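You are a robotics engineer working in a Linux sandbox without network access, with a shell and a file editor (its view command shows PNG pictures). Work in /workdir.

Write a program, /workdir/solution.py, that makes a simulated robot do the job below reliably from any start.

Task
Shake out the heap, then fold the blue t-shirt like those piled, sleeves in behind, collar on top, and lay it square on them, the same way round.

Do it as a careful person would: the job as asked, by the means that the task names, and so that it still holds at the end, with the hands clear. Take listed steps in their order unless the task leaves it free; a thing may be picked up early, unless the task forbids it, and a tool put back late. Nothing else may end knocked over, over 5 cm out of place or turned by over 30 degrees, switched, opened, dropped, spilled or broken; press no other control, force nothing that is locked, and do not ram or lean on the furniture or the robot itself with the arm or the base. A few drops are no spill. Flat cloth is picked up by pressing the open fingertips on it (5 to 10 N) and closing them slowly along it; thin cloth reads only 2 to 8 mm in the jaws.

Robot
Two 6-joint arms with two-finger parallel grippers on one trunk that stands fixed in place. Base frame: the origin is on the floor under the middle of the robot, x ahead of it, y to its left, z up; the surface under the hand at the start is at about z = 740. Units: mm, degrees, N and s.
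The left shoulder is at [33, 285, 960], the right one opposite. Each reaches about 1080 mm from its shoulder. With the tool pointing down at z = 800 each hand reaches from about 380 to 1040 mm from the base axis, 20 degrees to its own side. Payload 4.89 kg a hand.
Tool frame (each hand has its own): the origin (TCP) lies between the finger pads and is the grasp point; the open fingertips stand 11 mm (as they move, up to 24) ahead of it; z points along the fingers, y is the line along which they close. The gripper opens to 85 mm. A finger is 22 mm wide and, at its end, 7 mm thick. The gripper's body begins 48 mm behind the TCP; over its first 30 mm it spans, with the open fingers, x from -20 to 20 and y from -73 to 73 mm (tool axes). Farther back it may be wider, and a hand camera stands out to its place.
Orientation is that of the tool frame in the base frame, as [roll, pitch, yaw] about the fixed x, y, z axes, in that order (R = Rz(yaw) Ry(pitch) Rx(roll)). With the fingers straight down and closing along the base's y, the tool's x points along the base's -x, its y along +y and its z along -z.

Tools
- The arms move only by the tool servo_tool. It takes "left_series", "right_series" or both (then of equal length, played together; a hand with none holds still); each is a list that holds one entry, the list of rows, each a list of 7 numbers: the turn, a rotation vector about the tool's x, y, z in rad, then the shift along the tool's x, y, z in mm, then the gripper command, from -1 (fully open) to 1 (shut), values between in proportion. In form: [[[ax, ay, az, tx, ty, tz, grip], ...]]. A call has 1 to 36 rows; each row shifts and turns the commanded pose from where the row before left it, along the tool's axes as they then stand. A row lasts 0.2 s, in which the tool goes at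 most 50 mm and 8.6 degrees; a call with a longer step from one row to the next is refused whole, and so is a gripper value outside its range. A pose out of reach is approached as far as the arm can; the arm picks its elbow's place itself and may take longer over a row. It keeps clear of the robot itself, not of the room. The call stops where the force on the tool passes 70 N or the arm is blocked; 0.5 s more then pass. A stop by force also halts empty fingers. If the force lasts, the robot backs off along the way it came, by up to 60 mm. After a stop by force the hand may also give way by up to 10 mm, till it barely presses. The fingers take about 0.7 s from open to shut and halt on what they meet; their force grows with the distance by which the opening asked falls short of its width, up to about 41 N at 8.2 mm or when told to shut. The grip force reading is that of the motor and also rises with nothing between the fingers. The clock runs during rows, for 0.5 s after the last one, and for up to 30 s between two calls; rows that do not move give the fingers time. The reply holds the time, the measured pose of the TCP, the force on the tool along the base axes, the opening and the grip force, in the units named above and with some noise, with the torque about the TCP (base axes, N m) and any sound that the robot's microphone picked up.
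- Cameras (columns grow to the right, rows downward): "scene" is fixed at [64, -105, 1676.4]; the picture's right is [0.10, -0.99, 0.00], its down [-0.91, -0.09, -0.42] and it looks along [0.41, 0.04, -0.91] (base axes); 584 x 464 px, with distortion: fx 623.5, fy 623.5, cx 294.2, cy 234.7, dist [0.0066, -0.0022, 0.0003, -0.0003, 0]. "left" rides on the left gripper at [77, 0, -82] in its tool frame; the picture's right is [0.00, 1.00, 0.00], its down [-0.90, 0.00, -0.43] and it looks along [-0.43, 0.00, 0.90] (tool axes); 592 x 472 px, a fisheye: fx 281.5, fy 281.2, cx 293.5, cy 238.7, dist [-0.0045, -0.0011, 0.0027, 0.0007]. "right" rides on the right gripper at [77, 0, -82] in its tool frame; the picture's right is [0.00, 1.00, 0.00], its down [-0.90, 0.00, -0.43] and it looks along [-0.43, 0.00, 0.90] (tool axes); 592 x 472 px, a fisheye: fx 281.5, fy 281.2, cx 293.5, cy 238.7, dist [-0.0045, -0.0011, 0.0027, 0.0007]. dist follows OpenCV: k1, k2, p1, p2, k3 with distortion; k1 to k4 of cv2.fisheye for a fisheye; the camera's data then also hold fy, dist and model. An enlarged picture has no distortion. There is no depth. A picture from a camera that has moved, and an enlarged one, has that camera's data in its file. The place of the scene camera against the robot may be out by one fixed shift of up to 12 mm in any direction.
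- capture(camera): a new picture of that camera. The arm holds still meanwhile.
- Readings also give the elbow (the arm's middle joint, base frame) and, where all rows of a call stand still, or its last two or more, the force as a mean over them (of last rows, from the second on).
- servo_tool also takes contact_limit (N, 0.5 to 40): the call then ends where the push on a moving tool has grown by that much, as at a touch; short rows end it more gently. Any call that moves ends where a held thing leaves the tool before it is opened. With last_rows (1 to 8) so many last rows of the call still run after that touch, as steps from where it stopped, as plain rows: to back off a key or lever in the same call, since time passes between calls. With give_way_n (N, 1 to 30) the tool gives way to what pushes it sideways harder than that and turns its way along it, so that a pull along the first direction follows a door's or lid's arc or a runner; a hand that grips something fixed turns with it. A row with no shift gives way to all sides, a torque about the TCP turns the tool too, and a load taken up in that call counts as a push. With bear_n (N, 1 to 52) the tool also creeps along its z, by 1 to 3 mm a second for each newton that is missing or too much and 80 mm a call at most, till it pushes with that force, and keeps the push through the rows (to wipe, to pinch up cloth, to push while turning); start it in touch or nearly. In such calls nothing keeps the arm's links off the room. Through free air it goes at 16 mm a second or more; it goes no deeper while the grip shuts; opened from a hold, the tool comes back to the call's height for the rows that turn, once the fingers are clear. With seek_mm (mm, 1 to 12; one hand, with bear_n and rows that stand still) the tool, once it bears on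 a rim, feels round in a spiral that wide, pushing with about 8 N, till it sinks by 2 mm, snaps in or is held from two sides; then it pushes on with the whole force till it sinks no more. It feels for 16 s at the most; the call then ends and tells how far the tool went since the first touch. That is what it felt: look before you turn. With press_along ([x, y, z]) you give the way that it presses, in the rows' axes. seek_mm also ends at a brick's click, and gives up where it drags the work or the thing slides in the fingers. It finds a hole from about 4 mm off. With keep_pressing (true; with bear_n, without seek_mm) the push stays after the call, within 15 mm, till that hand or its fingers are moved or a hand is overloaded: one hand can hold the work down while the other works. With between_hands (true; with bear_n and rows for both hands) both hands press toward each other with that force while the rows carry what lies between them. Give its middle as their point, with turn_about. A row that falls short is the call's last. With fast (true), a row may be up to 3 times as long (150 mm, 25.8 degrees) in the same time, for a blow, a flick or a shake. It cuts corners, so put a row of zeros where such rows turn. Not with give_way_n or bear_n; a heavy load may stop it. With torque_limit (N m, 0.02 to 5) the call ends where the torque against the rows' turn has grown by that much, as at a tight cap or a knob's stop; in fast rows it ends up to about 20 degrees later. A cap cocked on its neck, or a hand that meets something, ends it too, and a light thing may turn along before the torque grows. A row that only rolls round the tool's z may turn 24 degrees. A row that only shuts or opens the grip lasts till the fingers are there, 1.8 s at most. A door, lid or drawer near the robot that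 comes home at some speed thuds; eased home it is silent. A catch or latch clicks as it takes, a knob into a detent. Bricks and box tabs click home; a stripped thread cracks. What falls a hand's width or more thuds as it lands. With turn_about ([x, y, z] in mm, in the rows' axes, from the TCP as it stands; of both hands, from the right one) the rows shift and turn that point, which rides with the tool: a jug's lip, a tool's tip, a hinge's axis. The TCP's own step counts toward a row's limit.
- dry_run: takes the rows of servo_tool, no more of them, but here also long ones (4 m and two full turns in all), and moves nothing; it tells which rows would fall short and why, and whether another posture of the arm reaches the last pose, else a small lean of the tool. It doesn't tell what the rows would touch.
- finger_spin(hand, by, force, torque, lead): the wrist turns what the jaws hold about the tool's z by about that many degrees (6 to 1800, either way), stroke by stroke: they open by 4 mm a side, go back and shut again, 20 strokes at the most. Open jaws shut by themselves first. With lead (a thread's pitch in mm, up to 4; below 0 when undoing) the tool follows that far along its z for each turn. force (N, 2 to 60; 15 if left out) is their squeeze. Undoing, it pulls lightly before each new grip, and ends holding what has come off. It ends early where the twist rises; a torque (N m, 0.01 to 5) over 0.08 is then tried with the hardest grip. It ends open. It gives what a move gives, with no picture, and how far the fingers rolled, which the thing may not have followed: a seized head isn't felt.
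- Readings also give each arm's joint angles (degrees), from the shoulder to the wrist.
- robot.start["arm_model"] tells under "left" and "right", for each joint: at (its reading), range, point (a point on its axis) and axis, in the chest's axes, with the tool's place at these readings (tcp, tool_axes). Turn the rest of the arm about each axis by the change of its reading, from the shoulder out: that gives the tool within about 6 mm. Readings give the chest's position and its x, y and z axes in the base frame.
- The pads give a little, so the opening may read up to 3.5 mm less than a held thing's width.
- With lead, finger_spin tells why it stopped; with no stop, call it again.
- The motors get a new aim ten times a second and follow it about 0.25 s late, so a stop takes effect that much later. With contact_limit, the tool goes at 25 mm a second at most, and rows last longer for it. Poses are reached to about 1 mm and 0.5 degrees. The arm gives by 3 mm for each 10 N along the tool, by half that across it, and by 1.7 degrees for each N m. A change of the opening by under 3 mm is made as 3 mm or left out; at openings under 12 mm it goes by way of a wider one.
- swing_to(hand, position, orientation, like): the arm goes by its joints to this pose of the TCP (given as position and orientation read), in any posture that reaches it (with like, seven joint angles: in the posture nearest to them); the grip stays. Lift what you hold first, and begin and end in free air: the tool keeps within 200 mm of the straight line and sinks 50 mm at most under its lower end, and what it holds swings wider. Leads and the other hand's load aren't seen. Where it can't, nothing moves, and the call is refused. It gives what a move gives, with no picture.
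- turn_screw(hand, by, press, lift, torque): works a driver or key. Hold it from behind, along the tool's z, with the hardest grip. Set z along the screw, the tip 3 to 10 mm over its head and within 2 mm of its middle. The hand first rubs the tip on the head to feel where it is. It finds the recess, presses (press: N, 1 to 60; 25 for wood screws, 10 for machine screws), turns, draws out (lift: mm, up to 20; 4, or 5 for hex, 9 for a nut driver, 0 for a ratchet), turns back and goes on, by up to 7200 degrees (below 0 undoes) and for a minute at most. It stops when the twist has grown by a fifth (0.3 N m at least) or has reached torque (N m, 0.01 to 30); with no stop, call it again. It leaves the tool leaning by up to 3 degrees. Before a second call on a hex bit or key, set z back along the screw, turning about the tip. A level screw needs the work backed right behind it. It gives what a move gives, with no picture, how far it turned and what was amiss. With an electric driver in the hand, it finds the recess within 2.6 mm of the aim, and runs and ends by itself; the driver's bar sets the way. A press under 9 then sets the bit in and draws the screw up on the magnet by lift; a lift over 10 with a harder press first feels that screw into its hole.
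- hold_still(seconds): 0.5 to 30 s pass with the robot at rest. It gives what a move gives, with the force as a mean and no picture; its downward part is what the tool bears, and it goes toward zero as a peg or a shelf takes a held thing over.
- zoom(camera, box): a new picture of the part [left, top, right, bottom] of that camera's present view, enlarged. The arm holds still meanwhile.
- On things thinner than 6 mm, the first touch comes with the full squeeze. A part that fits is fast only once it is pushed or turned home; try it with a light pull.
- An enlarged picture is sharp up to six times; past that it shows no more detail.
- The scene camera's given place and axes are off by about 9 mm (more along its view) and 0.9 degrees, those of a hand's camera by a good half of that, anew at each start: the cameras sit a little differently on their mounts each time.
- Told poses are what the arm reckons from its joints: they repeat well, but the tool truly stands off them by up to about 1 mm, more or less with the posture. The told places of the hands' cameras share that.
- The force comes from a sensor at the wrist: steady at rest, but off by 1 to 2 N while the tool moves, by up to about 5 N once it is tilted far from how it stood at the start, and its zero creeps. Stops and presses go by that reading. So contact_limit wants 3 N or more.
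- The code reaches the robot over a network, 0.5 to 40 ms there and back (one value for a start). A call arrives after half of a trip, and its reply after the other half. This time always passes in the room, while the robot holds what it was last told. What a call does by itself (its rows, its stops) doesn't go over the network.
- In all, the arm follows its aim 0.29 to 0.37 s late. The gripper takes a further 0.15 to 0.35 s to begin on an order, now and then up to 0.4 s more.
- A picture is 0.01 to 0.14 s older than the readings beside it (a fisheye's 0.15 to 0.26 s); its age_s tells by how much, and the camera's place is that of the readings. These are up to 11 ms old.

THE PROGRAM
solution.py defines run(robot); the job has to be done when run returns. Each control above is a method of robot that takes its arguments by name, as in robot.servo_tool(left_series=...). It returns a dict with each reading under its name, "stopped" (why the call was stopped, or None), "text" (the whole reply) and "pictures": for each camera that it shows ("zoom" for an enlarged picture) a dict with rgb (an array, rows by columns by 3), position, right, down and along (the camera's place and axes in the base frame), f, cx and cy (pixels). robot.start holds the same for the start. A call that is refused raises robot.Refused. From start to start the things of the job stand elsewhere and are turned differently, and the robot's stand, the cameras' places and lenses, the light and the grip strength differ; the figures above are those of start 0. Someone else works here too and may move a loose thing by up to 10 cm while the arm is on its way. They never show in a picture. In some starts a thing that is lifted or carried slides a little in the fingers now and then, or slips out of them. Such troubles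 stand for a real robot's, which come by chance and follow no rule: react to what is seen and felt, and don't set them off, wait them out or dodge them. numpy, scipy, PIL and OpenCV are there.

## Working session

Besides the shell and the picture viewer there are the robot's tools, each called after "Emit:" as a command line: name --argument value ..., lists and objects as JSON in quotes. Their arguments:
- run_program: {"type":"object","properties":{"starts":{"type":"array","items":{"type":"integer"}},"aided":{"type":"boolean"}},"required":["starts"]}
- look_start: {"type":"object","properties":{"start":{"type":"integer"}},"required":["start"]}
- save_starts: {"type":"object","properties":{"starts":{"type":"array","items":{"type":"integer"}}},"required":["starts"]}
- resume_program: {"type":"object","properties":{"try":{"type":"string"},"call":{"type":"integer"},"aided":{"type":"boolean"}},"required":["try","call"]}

Start 0 reads:
time: 0.0
left_position: [527.1, 191.5, 1100.2]
left_orientation: [-180.0, 0.0, -180.0]
left_force: [0.0, 0.0, 0.0]
left_torque: [0.0, 0.0, 0.0]
left_grip_width: 85.3
left_grasp_force: 0.1
left_joint angles: [11.1, 1.7, 0.0, 94.5, 96.2, 90.0, 11.2]
left_elbow: [71.0, 411.0, 1384.8]
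right_position: [516.4, -302.4, 1051.1]
right_orientation: [-180.0, 0.0, 180.0]
right_force: [0.0, 0.0, 0.0]
right_torque: [0.0, 0.0, 0.0]
right_grip_width: 85.3
right_grasp_force: 0.0
right_joint angles: [-2.1, -4.0, 0.0, 107.4, 103.4, 90.0, -2.0]
right_elbow: [31.0, -412.1, 1383.9]
chest position: [0.0, 0.0, 960.0]
chest axes: [[1.0, 0.0, 0.0], [0.0, 1.0, 0.0], [0.0, 0.0, 1.0]]
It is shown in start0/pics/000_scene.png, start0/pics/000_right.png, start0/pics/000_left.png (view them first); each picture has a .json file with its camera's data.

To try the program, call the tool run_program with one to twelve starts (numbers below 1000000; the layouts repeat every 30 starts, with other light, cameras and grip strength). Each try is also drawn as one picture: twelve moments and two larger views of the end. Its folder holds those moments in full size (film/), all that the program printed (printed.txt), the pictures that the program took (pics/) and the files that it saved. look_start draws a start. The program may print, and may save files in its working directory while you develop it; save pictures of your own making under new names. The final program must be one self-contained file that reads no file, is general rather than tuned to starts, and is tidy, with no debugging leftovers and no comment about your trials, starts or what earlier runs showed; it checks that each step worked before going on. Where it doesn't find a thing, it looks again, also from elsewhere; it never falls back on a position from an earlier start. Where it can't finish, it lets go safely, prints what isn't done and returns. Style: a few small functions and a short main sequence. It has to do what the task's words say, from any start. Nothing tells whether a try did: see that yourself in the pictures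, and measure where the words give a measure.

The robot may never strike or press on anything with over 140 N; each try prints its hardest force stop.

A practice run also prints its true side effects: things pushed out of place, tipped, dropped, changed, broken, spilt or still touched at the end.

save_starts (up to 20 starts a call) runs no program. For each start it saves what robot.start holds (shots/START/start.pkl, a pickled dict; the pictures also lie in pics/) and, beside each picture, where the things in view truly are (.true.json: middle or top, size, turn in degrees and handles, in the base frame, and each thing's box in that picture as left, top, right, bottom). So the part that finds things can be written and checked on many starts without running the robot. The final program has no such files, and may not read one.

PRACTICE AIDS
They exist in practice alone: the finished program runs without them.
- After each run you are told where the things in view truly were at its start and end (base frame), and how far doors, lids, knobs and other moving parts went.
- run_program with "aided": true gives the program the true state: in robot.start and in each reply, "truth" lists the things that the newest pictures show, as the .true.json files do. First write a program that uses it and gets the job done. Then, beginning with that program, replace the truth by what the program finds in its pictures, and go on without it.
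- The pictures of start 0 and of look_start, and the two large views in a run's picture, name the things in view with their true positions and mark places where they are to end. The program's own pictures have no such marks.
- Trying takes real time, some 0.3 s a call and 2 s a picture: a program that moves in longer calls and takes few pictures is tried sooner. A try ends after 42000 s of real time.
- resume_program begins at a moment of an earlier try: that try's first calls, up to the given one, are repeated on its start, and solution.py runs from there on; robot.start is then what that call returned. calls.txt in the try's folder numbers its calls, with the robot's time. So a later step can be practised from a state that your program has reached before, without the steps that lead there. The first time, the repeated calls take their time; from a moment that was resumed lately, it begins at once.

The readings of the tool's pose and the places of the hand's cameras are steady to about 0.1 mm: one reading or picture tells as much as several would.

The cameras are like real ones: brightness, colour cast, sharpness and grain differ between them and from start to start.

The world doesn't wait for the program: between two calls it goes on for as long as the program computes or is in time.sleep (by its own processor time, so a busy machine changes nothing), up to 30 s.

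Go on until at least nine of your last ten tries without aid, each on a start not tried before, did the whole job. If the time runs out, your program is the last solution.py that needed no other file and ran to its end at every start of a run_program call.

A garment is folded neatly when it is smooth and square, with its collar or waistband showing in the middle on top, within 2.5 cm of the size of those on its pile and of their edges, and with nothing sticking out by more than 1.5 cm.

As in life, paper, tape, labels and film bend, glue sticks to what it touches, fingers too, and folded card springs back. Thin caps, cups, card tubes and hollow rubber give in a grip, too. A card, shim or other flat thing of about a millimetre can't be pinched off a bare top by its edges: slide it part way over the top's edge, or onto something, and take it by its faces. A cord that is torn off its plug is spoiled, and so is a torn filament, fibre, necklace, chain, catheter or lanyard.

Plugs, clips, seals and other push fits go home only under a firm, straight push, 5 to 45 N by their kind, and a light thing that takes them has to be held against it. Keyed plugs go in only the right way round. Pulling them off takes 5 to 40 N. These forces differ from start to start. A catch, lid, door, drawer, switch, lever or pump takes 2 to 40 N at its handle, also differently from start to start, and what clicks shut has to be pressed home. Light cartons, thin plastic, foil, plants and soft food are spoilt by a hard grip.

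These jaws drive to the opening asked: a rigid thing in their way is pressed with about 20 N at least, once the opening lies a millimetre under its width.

```bash
cd /workdir; ls -laR . | head -50; cat start0/pics/*.json; nproc; free -g; python3 -V; pip list 2>/dev/null
```

```text
.:
total 16
drwxr-xr-x  4 agent agent 4096 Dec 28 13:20 .
drwxr-xr-x 22 root  root  4096 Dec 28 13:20 ..
drwxr-xr-x  2 agent agent 4096 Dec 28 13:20 pics
drwxr-xr-x  3 agent agent 4096 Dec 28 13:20 start0

./pics:
total 8
drwxr-xr-x 2 agent agent 4096 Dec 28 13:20 .
drwxr-xr-x 4 agent agent 4096 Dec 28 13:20 ..

./start0:
total 12
drwxr-xr-x 3 agent agent 4096 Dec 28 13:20 .
drwxr-xr-x 4 agent agent 4096 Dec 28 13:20 ..
drwxr-xr-x 2 agent agent 4096 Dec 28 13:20 pics

./start0/pics:
total 1144
drwxr-xr-x 2 agent agent   4096 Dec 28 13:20 .
drwxr-xr-x 3 agent agent   4096 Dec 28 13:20 ..
-rw-r--r-- 1 agent agent    271 Jan  1  1970 000_left.json
-rw-r--r-- 1 agent agent 409069 Jan  1  1970 000_left.png
-rw-r--r-- 1 agent agent    267 Jan  1  1970 000_right.json
-rw-r--r-- 1 agent agent 346180 Jan  1  1970 000_right.png
-rw-r--r-- 1 agent agent    274 Jan  1  1970 000_scene.json
-rw-r--r-- 1 agent agent 389859 Jan  1  1970 000_scene.png
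{"position": [452.1, 191.2, 1181.7], "right": [-0.0015, 1.0, -0.0006], "down": [0.9032, 0.0015, 0.4292], "along": [0.4292, 0.0001, -0.9032], "f": 281.5, "cx": 293.5, "cy": 238.7, "fy": 281.2, "dist": [-0.0045, -0.0011, 0.0027, 0.0007], "model": "fisheye", "age_s": 0.238}{"position": [439.9, -302.5, 1132.6], "right": [-0.0002, 1.0, 0.0001], "down": [0.9029, 0.0001, 0.43], "along": [0.43, 0.0003, -0.9029], "f": 281.5, "cx": 293.5, "cy": 238.7, "fy": 281.2, "dist": [-0.0045, -0.0011, 0.0027, 0.0007], "model": "fisheye", "age_s": 0.208}{"position": [64.0, -105.0, 1676.4], "right": [0.1019, -0.9948, 0.0], "down": [-0.905, -0.0927, -0.4153], "along": [0.4131, 0.0423, -0.9097], "f": 623.5, "cx": 294.2, "cy": 234.7, "fy": 623.5, "dist": [0.0066, -0.0022, 0.0003, -0.0003, 0], "model": "radial", "age_s": 0.033}2
               total        used        free      shared  buff/cache   available
Mem:               3           0           3           0           0           3
Swap:              0           0           0
Python 3.13.15
```

View /workdir/start0/pics/000_scene.png

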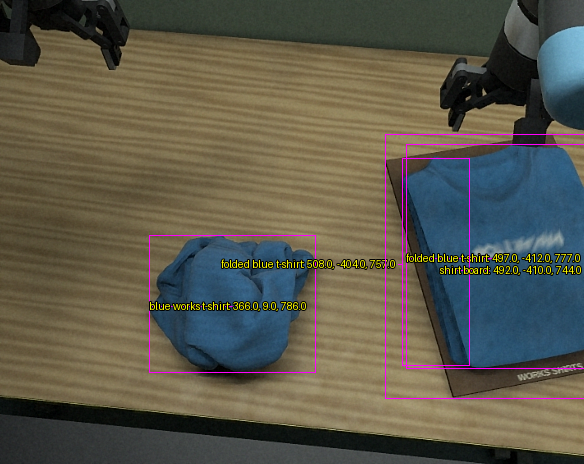

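View /workdir/start0/pics/000_left.png

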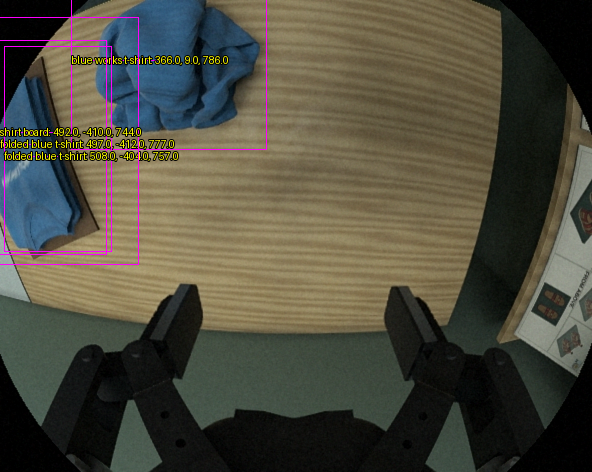

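View /workdir/start0/pics/000_right.png

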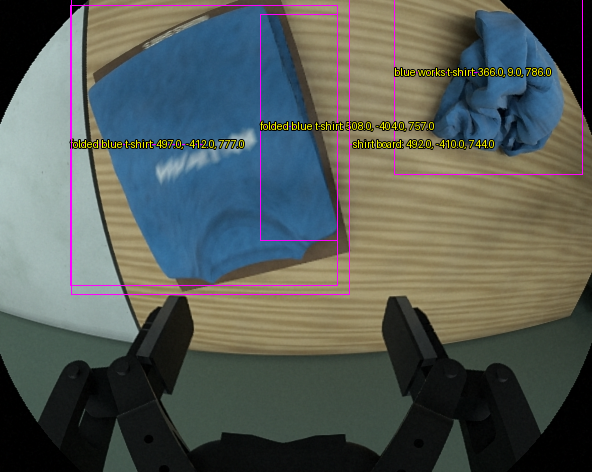

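Emit:
save_starts --starts '[0,1,2,3,4,5,6,7,8,9,10,11,12,13,14,15,16,17,18,19]'

```text
shots/0: start.pkl, pics/000_scene.true.json, pics/000_right.true.json, pics/000_left.true.json
shots/1: start.pkl, pics/000_scene.true.json, pics/000_right.true.json, pics/000_left.true.json
shots/2: start.pkl, pics/000_scene.true.json, pics/000_right.true.json, pics/000_left.true.json
shots/3: start.pkl, pics/000_scene.true.json, pics/000_right.true.json, pics/000_left.true.json
shots/4: start.pkl, pics/000_scene.true.json, pics/000_right.true.json, pics/000_left.true.json
shots/5: start.pkl, pics/000_scene.true.json, pics/000_right.true.json, pics/000_left.true.json
shots/6: start.pkl, pics/000_scene.true.json, pics/000_right.true.json, pics/000_left.true.json
shots/7: start.pkl, pics/000_scene.true.json, pics/000_right.true.json, pics/000_left.true.json
shots/8: start.pkl, pics/000_scene.true.json, pics/000_right.true.json, pics/000_left.true.json
shots/9: start.pkl, pics/000_scene.true.json, pics/000_right.true.json, pics/000_left.true.json
shots/10: start.pkl, pics/000_scene.true.json, pics/000_right.true.json, pics/000_left.true.json
shots/11: start.pkl, pics/000_scene.true.json, pics/000_right.true.json, pics/000_left.true.json
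shots/12: start.pkl, pics/000_scene.true.json, pics/000_right.true.json, pics/000_left.true.json
shots/13: start.pkl, pics/000_scene.true.json, pics/000_right.true.json, pics/000_left.true.json
shots/14: start.pkl, pics/000_scene.true.json, pics/000_right.true.json, pics/000_left.true.json
shots/15: start.pkl, pics/000_scene.true.json, pics/000_right.true.json, pics/000_left.true.json
shots/16: start.pkl, pics/000_scene.true.json, pics/000_right.true.json, pics/000_left.true.json
shots/17: start.pkl, pics/000_scene.true.json, pics/000_right.true.json, pics/000_left.true.json
shots/18: start.pkl, pics/000_scene.true.json, pics/000_right.true.json, pics/000_left.true.json
shots/19: start.pkl, pics/000_scene.true.json, pics/000_right.true.json, pics/000_left.true.json
```

Emit:
look_start --start 1

```text
time: 0.0
left_position: [601.1, 260.0, 1050.5]
left_orientation: [-180.0, 0.1, 180.0]
left_force: [0.0, 0.0, 0.0]
left_torque: [0.0, 0.0, 0.0]
left_grip_width: 85.3
left_grasp_force: 0.0
left_joint angles: [2.7, 8.9, 0.0, 94.0, 102.9, 90.0, 2.7]
left_elbow: [124.9, 409.8, 1380.0]
right_position: [619.4, -201.5, 1046.5]
right_orientation: [-180.0, 0.0, -180.0]
right_force: [0.0, 0.0, 0.0]
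right_torque: [0.0, 0.0, 0.0]
right_grip_width: 85.3
right_grasp_force: 0.0
right_joint angles: [8.4, 13.9, 0.0, 88.4, 102.4, 90.0, 8.5]
right_elbow: [160.0, -398.0, 1371.9]
chest position: [-0.0, 0.1, 959.8]
chest axes: [[1.0, 0.0, 0.0], [0.0, 1.0, 0.0], [0.0, 0.0, 1.0]]
pictures: runs/002_start1/pics/000_scene.png, runs/002_start1/pics/000_right.png, runs/002_start1/pics/000_left.png
```

Emit:
save_starts --starts '[20,21,22,23,24,25,26,27,28,29]'

```text
shots/20: start.pkl, pics/000_scene.true.json, pics/000_right.true.json, pics/000_left.true.json
shots/21: start.pkl, pics/000_scene.true.json, pics/000_right.true.json, pics/000_left.true.json
shots/22: start.pkl, pics/000_scene.true.json, pics/000_right.true.json, pics/000_left.true.json
shots/23: start.pkl, pics/000_scene.true.json, pics/000_right.true.json, pics/000_left.true.json
shots/24: start.pkl, pics/000_scene.true.json, pics/000_right.true.json, pics/000_left.true.json
shots/25: start.pkl, pics/000_scene.true.json, pics/000_right.true.json, pics/000_left.true.json
shots/26: start.pkl, pics/000_scene.true.json, pics/000_right.true.json, pics/000_left.true.json
shots/27: start.pkl, pics/000_scene.true.json, pics/000_right.true.json, pics/000_left.true.json
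shots/28: start.pkl, pics/000_scene.true.json, pics/000_right.true.json, pics/000_left.true.json
shots/29: start.pkl, pics/000_scene.true.json, pics/000_right.true.json, pics/000_left.true.json
```

```bash
cd /workdir; ls -R shots/0 runs; cat shots/0/pics/*.true.json; python3 -c "
import pickle
d=pickle.load(open('shots/0/start.pkl','rb'))
for k,v in d.items():
    if k=='pictures':
        for c,p in v.items(): print(c,{a:(b if a!='rgb' else b.shape) for a,b in p.items()})
    else: print(k,':',v)
"; python3 -c "
import numpy, scipy, cv2, PIL; print(numpy.__version__, scipy.__version__, cv2.__version__, PIL.__version__)
import importlib.metadata as m; print([d.name for d in m.distributions()])"; which gcc g++ cc clang rustc go
```

```text
runs:
002_start1

runs/002_start1:
pics

runs/002_start1/pics:
000_left.json
000_left.png
000_right.json
000_right.png
000_scene.json
000_scene.png

shots/0:
pics
start.pkl

shots/0/pics:
000_left.json
000_left.png
000_left.true.json
000_right.json
000_right.png
000_right.true.json
000_scene.json
000_scene.png
000_scene.true.json
{"time_s": 0.0, "things": [{"name": "blue works t-shirt", "centre": [366.0, 9.0, 786.0], "corners": [[273.0, -69.0, 808.0], [453.0, -99.0, 755.0], [453.0, 98.0, 745.0], [329.0, 130.0, 749.0]], "top_z": 881.0, "own_corners": [[461.0, -40.0, 742.0], [431.0, -19.0, 741.0], [466.0, 42.0, 770.0], [464.0, 28.0, 744.0]], "lies_open": 0.13, "neck": [309.0, 35.0, 819.0], "box": [71, -24, 266, 149]}, {"name": "folded blue t-shirt", "centre": [497.0, -412.0, 777.0], "size": [286.0, 372.0, 20.0], "yaw": -73.0, "tilt": 0, "foot_top_z": [768.0, 787.0], "box": [-26, 40, 106, 254]}, {"name": "folded blue t-shirt", "centre": [508.0, -404.0, 757.0], "size": [286.0, 372.0, 20.0], "yaw": -75.0, "tilt": 0, "foot_top_z": [744.0,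 770.0], "box": [4, 46, 111, 251]}, {"name": "shirt board", "centre": [492.0, -410.0, 744.0], "size": [300.0, 405.0, 8.0], "yaw": -74.0, "tilt": 0, "foot_top_z": [740.0, 748.0], "box": [-26, 17, 138, 264]}]}{"time_s": 0.0, "things": [{"name": "blue works t-shirt", "centre": [366.0, 9.0, 786.0], "corners": [[273.0, -69.0, 808.0], [453.0, -99.0, 755.0], [453.0, 98.0, 745.0], [329.0, 130.0, 749.0]], "top_z": 881.0, "own_corners": [[461.0, -40.0, 742.0], [431.0, -19.0, 741.0], [466.0, 42.0, 770.0], [464.0, 28.0, 744.0]], "lies_open": 0.13, "neck": [309.0, 35.0, 819.0], "box": [394, -27, 582, 174]}, {"name": "folded blue t-shirt", "centre": [497.0, -412.0, 777.0], "size": [286.0, 372.0, 20.0], "yaw": -73.0, "tilt": 0, "foot_top_z": [768.0, 787.0], "box": [70, 5, 337, 285]}, {"name": "folded blue t-shirt", "centre": [508.0, -404.0, 757.0], "size": [286.0, 372.0, 20.0], "yaw": -75.0, "tilt": 0, "foot_top_z": [744.0, 770.0], "box": [260, 14, 337, 240]}, {"name": "shirt board", "centre": [492.0, -410.0, 744.0], "size": [300.0, 405.0, 8.0], "yaw": -74.0, "tilt": 0, "foot_top_z": [740.0, 748.0], "box": [71, -10, 349, 294]}]}{"time_s": 0.0, "things": [{"name": "blue works t-shirt", "centre": [366.0, 9.0, 786.0], "corners": [[273.0, -69.0, 808.0], [453.0, -99.0, 755.0], [453.0, 98.0, 745.0], [329.0, 130.0, 749.0]], "top_z": 881.0, "own_corners": [[461.0, -40.0, 742.0], [431.0, -19.0, 741.0], [466.0, 42.0, 770.0], [464.0, 28.0, 744.0]], "lies_open": 0.13, "neck": [309.0, 35.0, 819.0], "box": [149, 235, 315, 372]}, {"name": "folded blue t-shirt", "centre": [497.0, -412.0, 777.0], "size": [286.0, 372.0, 20.0], "yaw": -73.0, "tilt": 0, "foot_top_z": [768.0, 787.0], "box": [406, 144, 593, 368]}, {"name": "folded blue t-shirt", "centre": [508.0, -404.0, 757.0], "size": [286.0, 372.0, 20.0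], "yaw": -75.0, "tilt": 0, "foot_top_z": [744.0, 770.0], "box": [402, 158, 469, 365]}, {"name": "shirt board", "centre": [492.0, -410.0, 744.0], "size": [300.0, 405.0, 8.0], "yaw": -74.0, "tilt": 0, "foot_top_z": [740.0, 748.0], "box": [385, 134, 593, 398]}]}stopped : None
text : time: 0.0
left_position: [527.1, 191.5, 1100.2]
left_orientation: [-180.0, 0.0, -180.0]
left_force: [0.0, 0.0, 0.0]
left_torque: [0.0, 0.0, 0.0]
left_grip_width: 85.3
left_grasp_force: 0.1
left_joint angles: [11.1, 1.7, 0.0, 94.5, 96.2, 90.0, 11.2]
left_elbow: [71.0, 411.0, 1384.8]
right_position: [516.4, -302.4, 1051.1]
right_orientation: [-180.0, 0.0, 180.0]
right_force: [0.0, 0.0, 0.0]
right_torque: [0.0, 0.0, 0.0]
right_grip_width: 85.3
right_grasp_force: 0.0
right_joint angles: [-2.1, -4.0, 0.0, 107.4, 103.4, 90.0, -2.0]
right_elbow: [31.0, -412.1, 1383.9]
chest position: [0.0, 0.0, 960.0]
chest axes: [[1.0, 0.0, 0.0], [0.0, 1.0, 0.0], [0.0, 0.0, 1.0]]
time : 0.0
left_position : [527.1, 191.5, 1100.2]
left_orientation : [-180.0, 0.0, -180.0]
left_force : [0.0, 0.0, 0.0]
left_torque : [0.0, 0.0, 0.0]
left_grip_width : 85.3
left_grasp_force : 0.1
left_joint angles : [11.1, 1.7, 0.0, 94.5, 96.2, 90.0, 11.2]
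left_elbow : [71.0, 411.0, 1384.8]
right_position : [516.4, -302.4, 1051.1]
right_orientation : [-180.0, 0.0, 180.0]
right_force : [0.0, 0.0, 0.0]
right_torque : [0.0, 0.0, 0.0]
right_grip_width : 85.3
right_grasp_force : 0.0
right_joint angles : [-2.1, -4.0, 0.0, 107.4, 103.4, 90.0, -2.0]
right_elbow : [31.0, -412.1, 1383.9]
chest position : [0.0, 0.0, 960.0]
chest axes : [[1.0, 0.0, 0.0], [0.0, 1.0, 0.0], [0.0, 0.0, 1.0]]
scene {'position': array([  64. , -105. , 1676.4]), 'right': array([ 0.1019, -0.9948,  0.    ]), 'down': array([-0.905 , -0.0927, -0.4153]), 'along': array([ 0.4131,  0.0423, -0.9097]), 'f': 623.5, 'cx': 294.2, 'cy': 234.7, 'fy': 623.5, 'dist': array([ 0.0066, -0.0022,  0.0003, -0.0003,  0.    ]), 'model': 'radial', 'age_s': 0.033, 'rgb': (464, 584, 3)}
right {'position': array([ 439.9, -302.5, 1132.6]), 'right': array([-2.e-04,  1.e+00,  1.e-04]), 'down': array([9.029e-01, 1.000e-04, 4.300e-01]), 'along': array([ 4.300e-01,  3.000e-04, -9.029e-01]), 'f': 281.5, 'cx': 293.5, 'cy': 238.7, 'fy': 281.2, 'dist': array([-0.0045, -0.0011,  0.0027,  0.0007]), 'model': 'fisheye', 'age_s': 0.208, 'rgb': (472, 592, 3)}
left {'position': array([ 452.1,  191.2, 1181.7]), 'right': array([-1.5e-03,  1.0e+00, -6.0e-04]), 'down': array([0.9032, 0.0015, 0.4292]), 'along': array([ 4.292e-01,  1.000e-04, -9.032e-01]), 'f': 281.5, 'cx': 293.5, 'cy': 238.7, 'fy': 281.2, 'dist': array([-0.0045, -0.0011,  0.0027,  0.0007]), 'model': 'fisheye', 'age_s': 0.238, 'rgb': (472, 592, 3)}
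arm_model : {'left': {'at': [11.13, 1.72, 0.0, 94.49, 96.2, 89.97, 11.18], 'range': [[-170.0, 170.0], [-95.0, 112.0], [0.0, 0.0], [2.0, 164.0], [-66.0, 273.0], [-170.0, 170.0], [-175.0, 175.0]], 'point': [[60.0, 420.0, 0.0], [33.4, 284.6, 0.0], [33.4, 284.6, 0.0], [71.1, 410.7, 424.8], [453.5, 335.5, 382.5], [429.0, 210.9, 382.5], [527.1, 191.5, 282.5]], 'axis': [[0.0, 0.0, -1.0], [0.193, 0.9812, 0.0], [0.0, 0.0, 0.0], [0.193, 0.9812, 0.0], [-0.193, -0.9812, 0.0], [0.9812, -0.193, -0.0001], [0.0002, 0.0006, 1.0]], 'slides': [False, False, False, False, False, False, False], 'tcp': [527.1, 191.4, 140.4], 'tool_axes': [[-1.0, -0.0009, 0.0002], [-0.0009, 1.0, -0.0006], [-0.0002, -0.0006, -1.0]]}, 'right': {'at': [-2.08, -3.99, 0.0, 107.39, 103.42, 90.0, -2.05], 'range': [[-170.0, 170.0], [-95.0, 112.0], [0.0, 0.0], [2.0, 164.0], [-66.0, 273.0], [-170.0, 170.0], [-175.0, 175.0]], 'point': [[60.0, -420.0, 0.0], [65.0, -282.1, 0.0], [65.0, -282.1, 0.0], [30.7, -411.9, 424.0], [411.8, -425.8, 333.1], [416.4, -298.9, 333.1], [516.4, -302.5, 233.1]], 'axis': [[0.0, 0.0, 1.0], [0.0363, 0.9993, 0.0], [0.0, 0.0, 0.0], [0.0363, 0.9993, 0.0], [-0.0363, -0.9993, 0.0], [-0.9993, 0.0363, -0.0003], [0.0003, 0.0, -1.0]], 'slides': [False, False, False, False, False, False, False], 'tcp': [516.4, -302.5, 91.1], 'tool_axes': [[-1.0, 0.0006, -0.0003], [0.0006, 1.0, 0.0], [0.0003, 0.0, -1.0]]}}
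2.3.5 1.16.1 4.12.0 12.3.0
['opencv-python-headless', 'PyOpenGL', 'scipy', 'pillow', 'fsspec', 'numpy', 'absl-py', 'glfw', 'mujoco', 'etils', 'typing_extensions', 'importlib_resources', 'zipp']which: no gcc in (/usr/local/sbin:/usr/local/bin:/usr/sbin:/usr/bin:/sbin:/bin)
which: no g++ in (/usr/local/sbin:/usr/local/bin:/usr/sbin:/usr/bin:/sbin:/bin)
which: no cc in (/usr/local/sbin:/usr/local/bin:/usr/sbin:/usr/bin:/sbin:/bin)
which: no clang in (/usr/local/sbin:/usr/local/bin:/usr/sbin:/usr/bin:/sbin:/bin)
which: no rustc in (/usr/local/sbin:/usr/local/bin:/usr/sbin:/usr/bin:/sbin:/bin)
which: no go in (/usr/local/sbin:/usr/local/bin:/usr/sbin:/usr/bin:/sbin:/bin)
```

```bash
cd /workdir; mkdir -p dev out; cat > dev/mont.py <<'E'
import pickle,cv2,numpy as np,json
ims=[]
for s in range(30):
    d=pickle.load(open(f'shots/{s}/start.pkl','rb'))
    im=cv2.resize(d['pictures']['scene']['rgb'][:,:,::-1],(350,278))
    cv2.putText(im,str(s),(5,20),0,0.7,(0,255,255),2)
    ims.append(im)
    th={}
    for c in ('scene','left','right'):
        for t in json.load(open(f'shots/{s}/pics/000_{c}.true.json'))['things']:
            th[(t['name'],tuple(t['centre']))]=t
    p=d['pictures']['scene']
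    print(s,p['position'],p['along'],p['f'],p['rgb'].shape,d['chest position'], d['left_position'], d['right_position'])
    for t in th.values(): print('    ',t['name'],t['centre'],t.get('size',''),t.get('yaw',''),t.get('foot_top_z',''),t.get('lies_open',''),t.get('top_z',''))
cv2.imwrite('out/m.png',np.vstack([np.hstack(ims[i*5:i*5+5]) for i in range(6)]))
E
python3 dev/mont.py; python3 -c "import mujoco; print(mujoco.__version__)"
```

```text
0 [  64.  -105.  1676.4] [ 0.4131  0.0423 -0.9097] 623.5 (464, 584, 3) [0.0, 0.0, 960.0] [527.1, 191.5, 1100.2] [516.4, -302.4, 1051.1]
     blue works t-shirt [366.0, 9.0, 786.0]    0.13 881.0
     folded blue t-shirt [497.0, -412.0, 777.0] [286.0, 372.0, 20.0] -73.0 [768.0, 787.0]  
     folded blue t-shirt [508.0, -404.0, 757.0] [286.0, 372.0, 20.0] -75.0 [744.0, 770.0]  
     shirt board [492.0, -410.0, 744.0] [300.0, 405.0, 8.0] -74.0 [740.0, 748.0]  
1 [ 300.3   91.7 1587.4] [ 0.4045 -0.0701 -0.9119] 623.5 (464, 584, 3) [-0.0, 0.1, 959.8] [601.1, 260.0, 1050.5] [619.4, -201.5, 1046.5]
     blue works t-shirt [716.0, 63.0, 786.0]    0.12 881.0
     folded blue t-shirt [793.0, -360.0, 777.0] [286.0, 372.0, 20.0] -73.0 [768.0, 787.0]  
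     folded blue t-shirt [804.0, -352.0, 757.0] [286.0, 372.0, 20.0] -75.0 [744.0, 770.0]  
     shirt board [787.0, -358.0, 744.0] [300.0, 405.0, 8.0] -74.0 [740.0, 748.0]  
2 [ 316.9  -14.  1614.9] [ 0.332   0.1343 -0.9337] 623.5 (464, 584, 3) [-0.0, 0.0, 959.9] [545.3, 324.5, 1082.9] [540.6, -150.3, 1065.3]
     blue works t-shirt [654.0, -13.0, 786.0]    0.12 881.0
     folded blue t-shirt [785.0, -366.0, 777.0] [286.0, 372.0, 20.0] -77.0 [768.0, 787.0]  
     folded blue t-shirt [797.0, -353.0, 757.0] [286.0, 372.0, 20.0] -80.0 [744.0, 770.0]  
3 [ 118.3 -185.4 1703.2] [ 0.3998  0.0826 -0.9129] 586.7 (464, 584, 3) [-0.0, -0.0, 960.0] [520.6, 207.8, 1091.7] [664.0, -393.4, 1017.9]
     blue works t-shirt [466.0, 52.0, 786.0]    0.13 881.0
     folded blue t-shirt [622.0, -337.0, 777.0] [286.0, 372.0, 20.0] -103.0 [768.0, 787.0]  
     folded blue t-shirt [637.0, -332.0, 757.0] [286.0, 372.0, 20.0] -106.0 [744.0, 770.0]  
     shirt board [618.0, -332.0, 744.0] [300.0, 405.0, 8.0] -105.0 [740.0, 748.0]  
4 [ 722.9  212.5 1630.2] [-0.2084  0.0265 -0.9777] 623.5 (464, 584, 3) [0.2, -0.0, 960.1] [503.4, 377.5, 1058.0] [555.0, -78.6, 1034.1]
     blue works t-shirt [722.0, 132.0, 786.0]    0.12 881.0
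     folded blue t-shirt [753.0, -200.0, 777.0] [286.0, 372.0, 20.0] -81.0 [768.0, 787.0]  
     folded blue t-shirt [766.0, -184.0, 757.0] [286.0, 372.0, 20.0] -83.0 [744.0, 770.0]  
     shirt board [748.0, -197.0, 744.0] [300.0, 405.0, 8.0] -82.0 [740.0, 748.0]  
5 [ 359.1  114.4 1686.8] [ 0.2207 -0.0032 -0.9753] 561.8 (464, 584, 3) [0.1, 0.0, 960.1] [621.0, 314.1, 1111.7] [593.1, -188.2, 1015.6]
     blue works t-shirt [662.0, 38.0, 786.0]    0.12 881.0
     folded blue t-shirt [685.0, -319.0, 777.0] [286.0, 372.0, 20.0] -79.0 [768.0, 787.0]  
     folded blue t-shirt [698.0, -305.0, 757.0] [286.0, 372.0, 20.0] -81.0 [744.0, 770.0]  
     shirt board [680.0, -316.0, 744.0] [300.0, 405.0, 8.0] -80.0 [740.0, 748.0]  
6 [ 705.9   78.8 1658.6] [-0.2637 -0.0388 -0.9638] 567.8 (464, 584, 3) [0.1, -0.0, 960.0] [513.2, 302.3, 1088.2] [525.2, -195.2, 1116.5]
     blue works t-shirt [679.0, 63.0, 786.0]    0.13 881.0
     folded blue t-shirt [713.0, -365.0, 777.0] [286.0, 372.0, 20.0] -81.0 [768.0, 787.0]  
     folded blue t-shirt [727.0, -349.0, 757.0] [286.0, 372.0, 20.0] -83.0 [744.0, 770.0]  
     shirt board [708.0, -362.0, 744.0] [300.0, 405.0, 8.0] -82.0 [740.0, 748.0]  
7 [ 192.2  144.8 1734.6] [ 0.3203 -0.1384 -0.9371] 511.3 (464, 584, 3) [0.1, 0.1, 960.0] [627.4, 258.7, 1060.5] [598.6, -328.3, 1078.4]
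     blue works t-shirt [436.0, 23.0, 786.0]    0.12 881.0
     folded blue t-shirt [502.0, -410.0, 777.0] [286.0, 372.0, 20.0] -102.0 [768.0, 787.0]  
     folded blue t-shirt [517.0, -407.0, 757.0] [286.0, 372.0, 20.0] -104.0 [744.0, 770.0]  
     shirt board [498.0, -406.0, 744.0] [300.0, 405.0, 8.0] -103.0 [740.0, 748.0]  
8 [ 146.5 -202.4 1640.7] [ 0.4402  0.1435 -0.8864] 623.5 (464, 584, 3) [0.1, 0.1, 960.0] [533.0, 174.0, 1085.8] [539.8, -317.8, 1026.3]
     blue works t-shirt [456.0, 23.0, 786.0]    0.12 881.0
     folded blue t-shirt [636.0, -359.0, 777.0] [286.0, 372.0, 20.0] -76.0 [768.0, 787.0]  
     folded blue t-shirt [649.0, -348.0, 757.0] [286.0, 372.0, 20.0] -79.0 [744.0, 770.0]  
     shirt board [631.0, -357.0, 744.0] [300.0, 405.0, 8.0] -78.0 [740.0, 748.0]  
9 [ 254.8   57.5 1666.2] [ 0.3481  0.0754 -0.9344] 623.5 (464, 584, 3) [0.1, -0.0, 959.9] [643.6, 418.1, 1040.8] [551.1, -100.0, 1081.9]
     blue works t-shirt [538.0, 156.0, 786.0]    0.12 881.0
     folded blue t-shirt [652.0, -205.0, 777.0] [286.0, 372.0, 20.0] -88.0 [768.0, 787.0]  
     folded blue t-shirt [669.0, -199.0, 757.0] [286.0, 372.0, 20.0] -91.0 [744.0, 770.0]  
     shirt board [648.0, -201.0, 744.0] [300.0, 405.0, 8.0] -89.0 [740.0, 748.0]  
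10 [ 465.9  153.1 1660.3] [ 0.034  -0.2903 -0.9563] 623.5 (464, 584, 3) [-0.1, 0.1, 960.0] [492.9, 340.4, 1030.8] [537.2, -160.0, 1060.6]
     blue works t-shirt [604.0, 39.0, 786.0]    0.12 881.0
     folded blue t-shirt [724.0, -276.0, 777.0] [286.0, 372.0, 20.0] -71.0 [768.0, 787.0]  
     folded blue t-shirt [734.0, -269.0, 757.0] [286.0, 372.0, 20.0] -74.0 [744.0, 770.0]  
     shirt board [718.0, -274.0, 744.0] [300.0, 405.0, 8.0] -72.0 [740.0, 748.0]  
11 [ 292.3   81.9 1692.3] [ 0.1877 -0.0808 -0.9789] 500.7 (464, 584, 3) [0.1, 0.1, 959.9] [597.3, 164.6, 1055.6] [501.2, -250.7, 1117.2]
     blue works t-shirt [418.0, 34.0, 786.0]    0.13 881.0
     folded blue t-shirt [548.0, -408.0, 777.0] [286.0, 372.0, 20.0] -71.0 [768.0, 787.0]  
     folded blue t-shirt [559.0, -402.0, 757.0] [286.0, 372.0, 20.0] -74.0 [744.0, 770.0]  
     shirt board [543.0, -406.0, 744.0] [300.0, 405.0, 8.0] -72.0 [740.0, 748.0]  
12 [  83.5  -35.9 1891.3] [ 0.4335  0.0676 -0.8986] 623.5 (464, 584, 3) [0.1, -0.0, 960.0] [502.9, 248.1, 1053.0] [531.6, -178.8, 1066.0]
     blue works t-shirt [628.0, 112.0, 786.0]    0.13 881.0
     folded blue t-shirt [719.0, -312.0, 777.0] [286.0, 372.0, 20.0] -96.0 [768.0, 787.0]  
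     folded blue t-shirt [735.0, -315.0, 757.0] [286.0, 372.0, 20.0] -98.0 [744.0, 770.0]  
     shirt board [715.0, -307.0, 744.0] [300.0, 405.0, 8.0] -97.0 [740.0, 748.0]  
13 [ 251.2  -50.5 1642.1] [ 0.3187  0.2102 -0.9243] 589.9 (464, 584, 3) [-0.0, -0.1, 960.2] [512.2, 384.4, 1091.9] [553.1, -90.2, 1060.7]
     blue works t-shirt [545.0, 34.0, 786.0]    0.13 881.0
     folded blue t-shirt [631.0, -276.0, 777.0] [286.0, 372.0, 20.0] -91.0 [768.0, 787.0]  
     folded blue t-shirt [647.0, -274.0, 757.0] [286.0, 372.0, 20.0] -94.0 [744.0, 770.0]  
     shirt board [626.0, -272.0, 744.0] [300.0, 405.0, 8.0] -93.0 [740.0, 748.0]  
14 [ 738.4   63.4 1626.9] [-0.3376  0.1606 -0.9275] 623.5 (464, 584, 3) [-0.0, -0.0, 960.2] [479.2, 419.6, 1095.2] [557.7, -55.3, 1072.5]
     blue works t-shirt [676.0, 209.0, 786.0]    0.13 881.0
     folded blue t-shirt [817.0, -107.0, 777.0] [286.0, 372.0, 20.0] -91.0 [768.0, 787.0]  
     folded blue t-shirt [833.0, -105.0, 757.0] [286.0, 372.0, 20.0] -94.0 [744.0, 770.0]  
     shirt board [812.0, -102.0, 744.0] [300.0, 405.0, 8.0] -93.0 [740.0, 748.0]  
15 [ 248.6 -147.2 1718. ] [ 0.2377  0.0346 -0.9707] 435.4 (464, 584, 3) [0.1, -0.1, 960.0] [559.6, 27.7, 1073.6] [522.0, -484.9, 1067.9]
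     blue works t-shirt [395.0, -168.0, 786.0]    0.12 881.0
     folded blue t-shirt [532.0, -537.0, 777.0] [286.0, 372.0, 20.0] -85.0 [768.0, 787.0]  
     folded blue t-shirt [547.0, -527.0, 757.0] [286.0, 372.0, 20.0] -88.0 [744.0, 770.0]  
     shirt board [527.0, -533.0, 744.0] [300.0, 405.0, 8.0] -86.0 [740.0, 748.0]  
16 [ 743.9  155.  1609.7] [-0.2509 -0.2382 -0.9383] 623.5 (464, 584, 3) [-0.2, 0.0, 960.0] [625.9, 267.9, 1063.1] [531.5, -178.7, 1092.4]
     blue works t-shirt [714.0, 80.0, 786.0]    0.12 881.0
     folded blue t-shirt [742.0, -363.0, 777.0] [286.0, 372.0, 20.0] -79.0 [768.0, 787.0]  
     folded blue t-shirt [755.0, -350.0, 757.0] [286.0, 372.0, 20.0] -81.0 [744.0, 770.0]  
     shirt board [737.0, -360.0, 744.0] [300.0, 405.0, 8.0] -80.0 [740.0, 748.0]  
17 [2.5440e+02 1.7000e+00 1.7349e+03] [ 0.2264  0.0417 -0.9732] 455.8 (464, 584, 3) [-0.0, -0.0, 959.9] [661.6, 194.4, 1027.6] [525.9, -312.4, 1024.3]
     blue works t-shirt [403.0, -110.0, 786.0]    0.12 881.0
     folded blue t-shirt [559.0, -408.0, 777.0] [286.0, 372.0, 20.0] -88.0 [768.0, 787.0]  
     folded blue t-shirt [575.0, -401.0, 757.0] [286.0, 372.0, 20.0] -90.0 [744.0, 770.0]  
     shirt board [554.0, -404.0, 744.0] [300.0, 405.0, 8.0] -89.0 [740.0, 748.0]  
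18 [ 131.7   37.1 1744.4] [ 0.364  -0.0563 -0.9297] 516.0 (464, 584, 3) [0.0, -0.1, 959.9] [585.3, 243.7, 1047.4] [583.0, -358.4, 1104.6]
     blue works t-shirt [462.0, -51.0, 786.0]    0.13 881.0
     folded blue t-shirt [521.0, -439.0, 777.0] [286.0, 372.0, 20.0] -93.0 [768.0, 787.0]  
     folded blue t-shirt [538.0, -440.0, 757.0] [286.0, 372.0, 20.0] -95.0 [744.0, 770.0]  
     shirt board [517.0, -435.0, 744.0] [300.0, 405.0, 8.0] -94.0 [740.0, 748.0]  
19 [ 171.2 -118.7 1675.8] [ 0.3681  0.0639 -0.9276] 597.3 (464, 584, 3) [0.2, -0.1, 960.1] [516.0, 218.7, 1095.9] [547.8, -316.4, 1077.3]
     blue works t-shirt [534.0, -61.0, 786.0]    0.12 881.0
     folded blue t-shirt [656.0, -354.0, 777.0] [286.0, 372.0, 20.0] -99.0 [768.0, 787.0]  
     folded blue t-shirt [671.0, -353.0, 757.0] [286.0, 372.0, 20.0] -102.0 [744.0, 770.0]  
     shirt board [652.0, -349.0, 744.0] [300.0, 405.0, 8.0] -100.0 [740.0, 748.0]  
20 [ 298.3   59.  1654.8] [ 0.2541 -0.051  -0.9658] 552.4 (464, 584, 3) [0.2, -0.1, 959.7] [593.1, 165.4, 1063.5] [507.0, -239.7, 1046.6]
     blue works t-shirt [524.0, -74.0, 786.0]    0.12 881.0
     folded blue t-shirt [633.0, -411.0, 777.0] [286.0, 372.0, 20.0] -83.0 [768.0, 787.0]  
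     folded blue t-shirt [647.0, -398.0, 757.0] [286.0, 372.0, 20.0] -85.0 [744.0, 770.0]  
     shirt board [628.0, -408.0, 744.0] [300.0, 405.0, 8.0] -84.0 [740.0, 748.0]  
21 [ 202.    22.5 1723. ] [ 0.3338  0.0526 -0.9412] 506.4 (464, 584, 3) [0.2, 0.0, 960.1] [622.3, 362.5, 1120.3] [541.2, -148.2, 1085.8]
     blue works t-shirt [488.0, 72.0, 786.0]    0.12 881.0
     folded blue t-shirt [500.0, -349.0, 777.0] [286.0, 372.0, 20.0] -96.0 [768.0, 787.0]  
     folded blue t-shirt [516.0, -351.0, 757.0] [286.0, 372.0, 20.0] -99.0 [744.0, 770.0]  
     shirt board [496.0, -345.0, 744.0] [300.0, 405.0, 8.0] -97.0 [740.0, 748.0]  
22 [ 415.6   97.9 1758.6] [ 0.0741 -0.2846 -0.9558] 500.4 (464, 584, 3) [-0.0, 0.2, 960.0] [647.0, 197.0, 1050.6] [702.4, -399.9, 1038.9]
     blue works t-shirt [480.0, -94.0, 786.0]    0.13 881.0
     folded blue t-shirt [601.0, -406.0, 777.0] [286.0, 372.0, 20.0] -71.0 [768.0, 787.0]  
     folded blue t-shirt [612.0, -399.0, 757.0] [286.0, 372.0, 20.0] -74.0 [744.0, 770.0]  
     shirt board [596.0, -403.0, 744.0] [300.0, 405.0, 8.0] -72.0 [740.0, 748.0]  
23 [ 175.3  -44.3 1674. ] [ 0.3813 -0.0401 -0.9236] 623.5 (464, 584, 3) [0.1, -0.0, 960.1] [537.1, 160.5, 1020.2] [643.5, -355.4, 1056.0]
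     blue works t-shirt [536.0, -70.0, 786.0]    0.12 881.0
     folded blue t-shirt [658.0, -343.0, 777.0] [286.0, 372.0, 20.0] -99.0 [768.0, 787.0]  
     folded blue t-shirt [674.0, -342.0, 757.0] [286.0, 372.0, 20.0] -102.0 [744.0, 770.0]  
     shirt board [654.0, -339.0, 744.0] [300.0, 405.0, 8.0] -101.0 [740.0, 748.0]  
24 [ 335.5 -184.3 1759.7] [ 0.0483 -0.1163 -0.992 ] 391.1 (464, 584, 3) [0.1, 0.1, 959.9] [560.2, 17.3, 1088.3] [583.8, -542.5, 1101.2]
     blue works t-shirt [402.0, -159.0, 786.0]    0.13 881.0
     folded blue t-shirt [459.0, -433.0, 777.0] [286.0, 372.0, 20.0] -79.0 [768.0, 787.0]  
     folded blue t-shirt [472.0, -419.0, 757.0] [286.0, 372.0, 20.0] -82.0 [744.0, 770.0]  
     shirt board [454.0, -430.0, 744.0] [300.0, 405.0, 8.0] -80.0 [740.0, 748.0]  
25 [ 194.7  -65.  2066.5] [ 0.2922  0.0475 -0.9552] 623.5 (464, 584, 3) [0.1, -0.1, 960.0] [674.7, 336.0, 1042.1] [600.2, -283.0, 1098.9]
     blue works t-shirt [556.0, 79.0, 786.0]    0.13 881.0
     folded blue t-shirt [680.0, -337.0, 777.0] [286.0, 372.0, 20.0] -77.0 [768.0, 787.0]  
     folded blue t-shirt [693.0, -325.0, 757.0] [286.0, 372.0, 20.0] -80.0 [744.0, 770.0]  
     shirt board [675.0, -334.0, 744.0] [300.0, 405.0, 8.0] -79.0 [740.0, 748.0]  
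26 [ 253.6  -38.2 1761.3] [ 0.247  -0.1058 -0.9632] 449.5 (464, 584, 3) [0.1, -0.1, 960.1] [588.9, 105.6, 1090.4] [525.1, -517.6, 1096.5]
     blue works t-shirt [356.0, -78.0, 786.0]    0.12 881.0
     folded blue t-shirt [430.0, -522.0, 777.0] [286.0, 372.0, 20.0] -93.0 [768.0, 787.0]  
     folded blue t-shirt [447.0, -523.0, 757.0] [286.0, 372.0, 20.0] -96.0 [744.0, 770.0]  
     shirt board [426.0, -518.0, 744.0] [300.0, 405.0, 8.0] -94.0 [740.0, 748.0]  
27 [ 183.2   23.3 1720.7] [ 0.3519 -0.0257 -0.9357] 532.4 (464, 584, 3) [-0.1, -0.1, 960.0] [649.9, 239.9, 1027.7] [658.9, -282.8, 1096.2]
     blue works t-shirt [441.0, -71.0, 786.0]    0.12 881.0
     folded blue t-shirt [540.0, -422.0, 777.0] [286.0, 372.0, 20.0] -95.0 [768.0, 787.0]  
     folded blue t-shirt [556.0, -425.0, 757.0] [286.0, 372.0, 20.0] -98.0 [744.0, 770.0]  
     shirt board [536.0, -417.0, 744.0] [300.0, 405.0, 8.0] -97.0 [740.0, 748.0]  
28 [ 181.5  -84.  1680.9] [ 0.3113  0.0182 -0.9502] 491.3 (464, 584, 3) [-0.0, 0.1, 960.2] [539.0, 154.9, 1121.7] [517.2, -216.3, 1097.5]
     blue works t-shirt [457.0, -47.0, 786.0]    0.12 881.0
     folded blue t-shirt [549.0, -411.0, 777.0] [286.0, 372.0, 20.0] -106.0 [768.0, 787.0]  
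     folded blue t-shirt [564.0, -404.0, 757.0] [286.0, 372.0, 20.0] -108.0 [744.0, 770.0]  
     shirt board [546.0, -406.0, 744.0] [300.0, 405.0, 8.0] -107.0 [740.0, 748.0]  
29 [ 254.2  145.5 1696.4] [ 0.2611 -0.0168 -0.9652] 568.4 (464, 584, 3) [0.1, 0.1, 959.9] [565.4, 356.7, 1070.0] [532.7, -173.0, 1032.9]
     blue works t-shirt [478.0, 27.0, 786.0]    0.13 881.0
     folded blue t-shirt [562.0, -308.0, 777.0] [286.0, 372.0, 20.0] -85.0 [768.0, 787.0]  
     folded blue t-shirt [576.0, -297.0, 757.0] [286.0, 372.0, 20.0] -87.0 [744.0, 770.0]  
     shirt board [557.0, -304.0, 744.0] [300.0, 405.0, 8.0] -86.0 [740.0, 748.0]  
3.10.0
```

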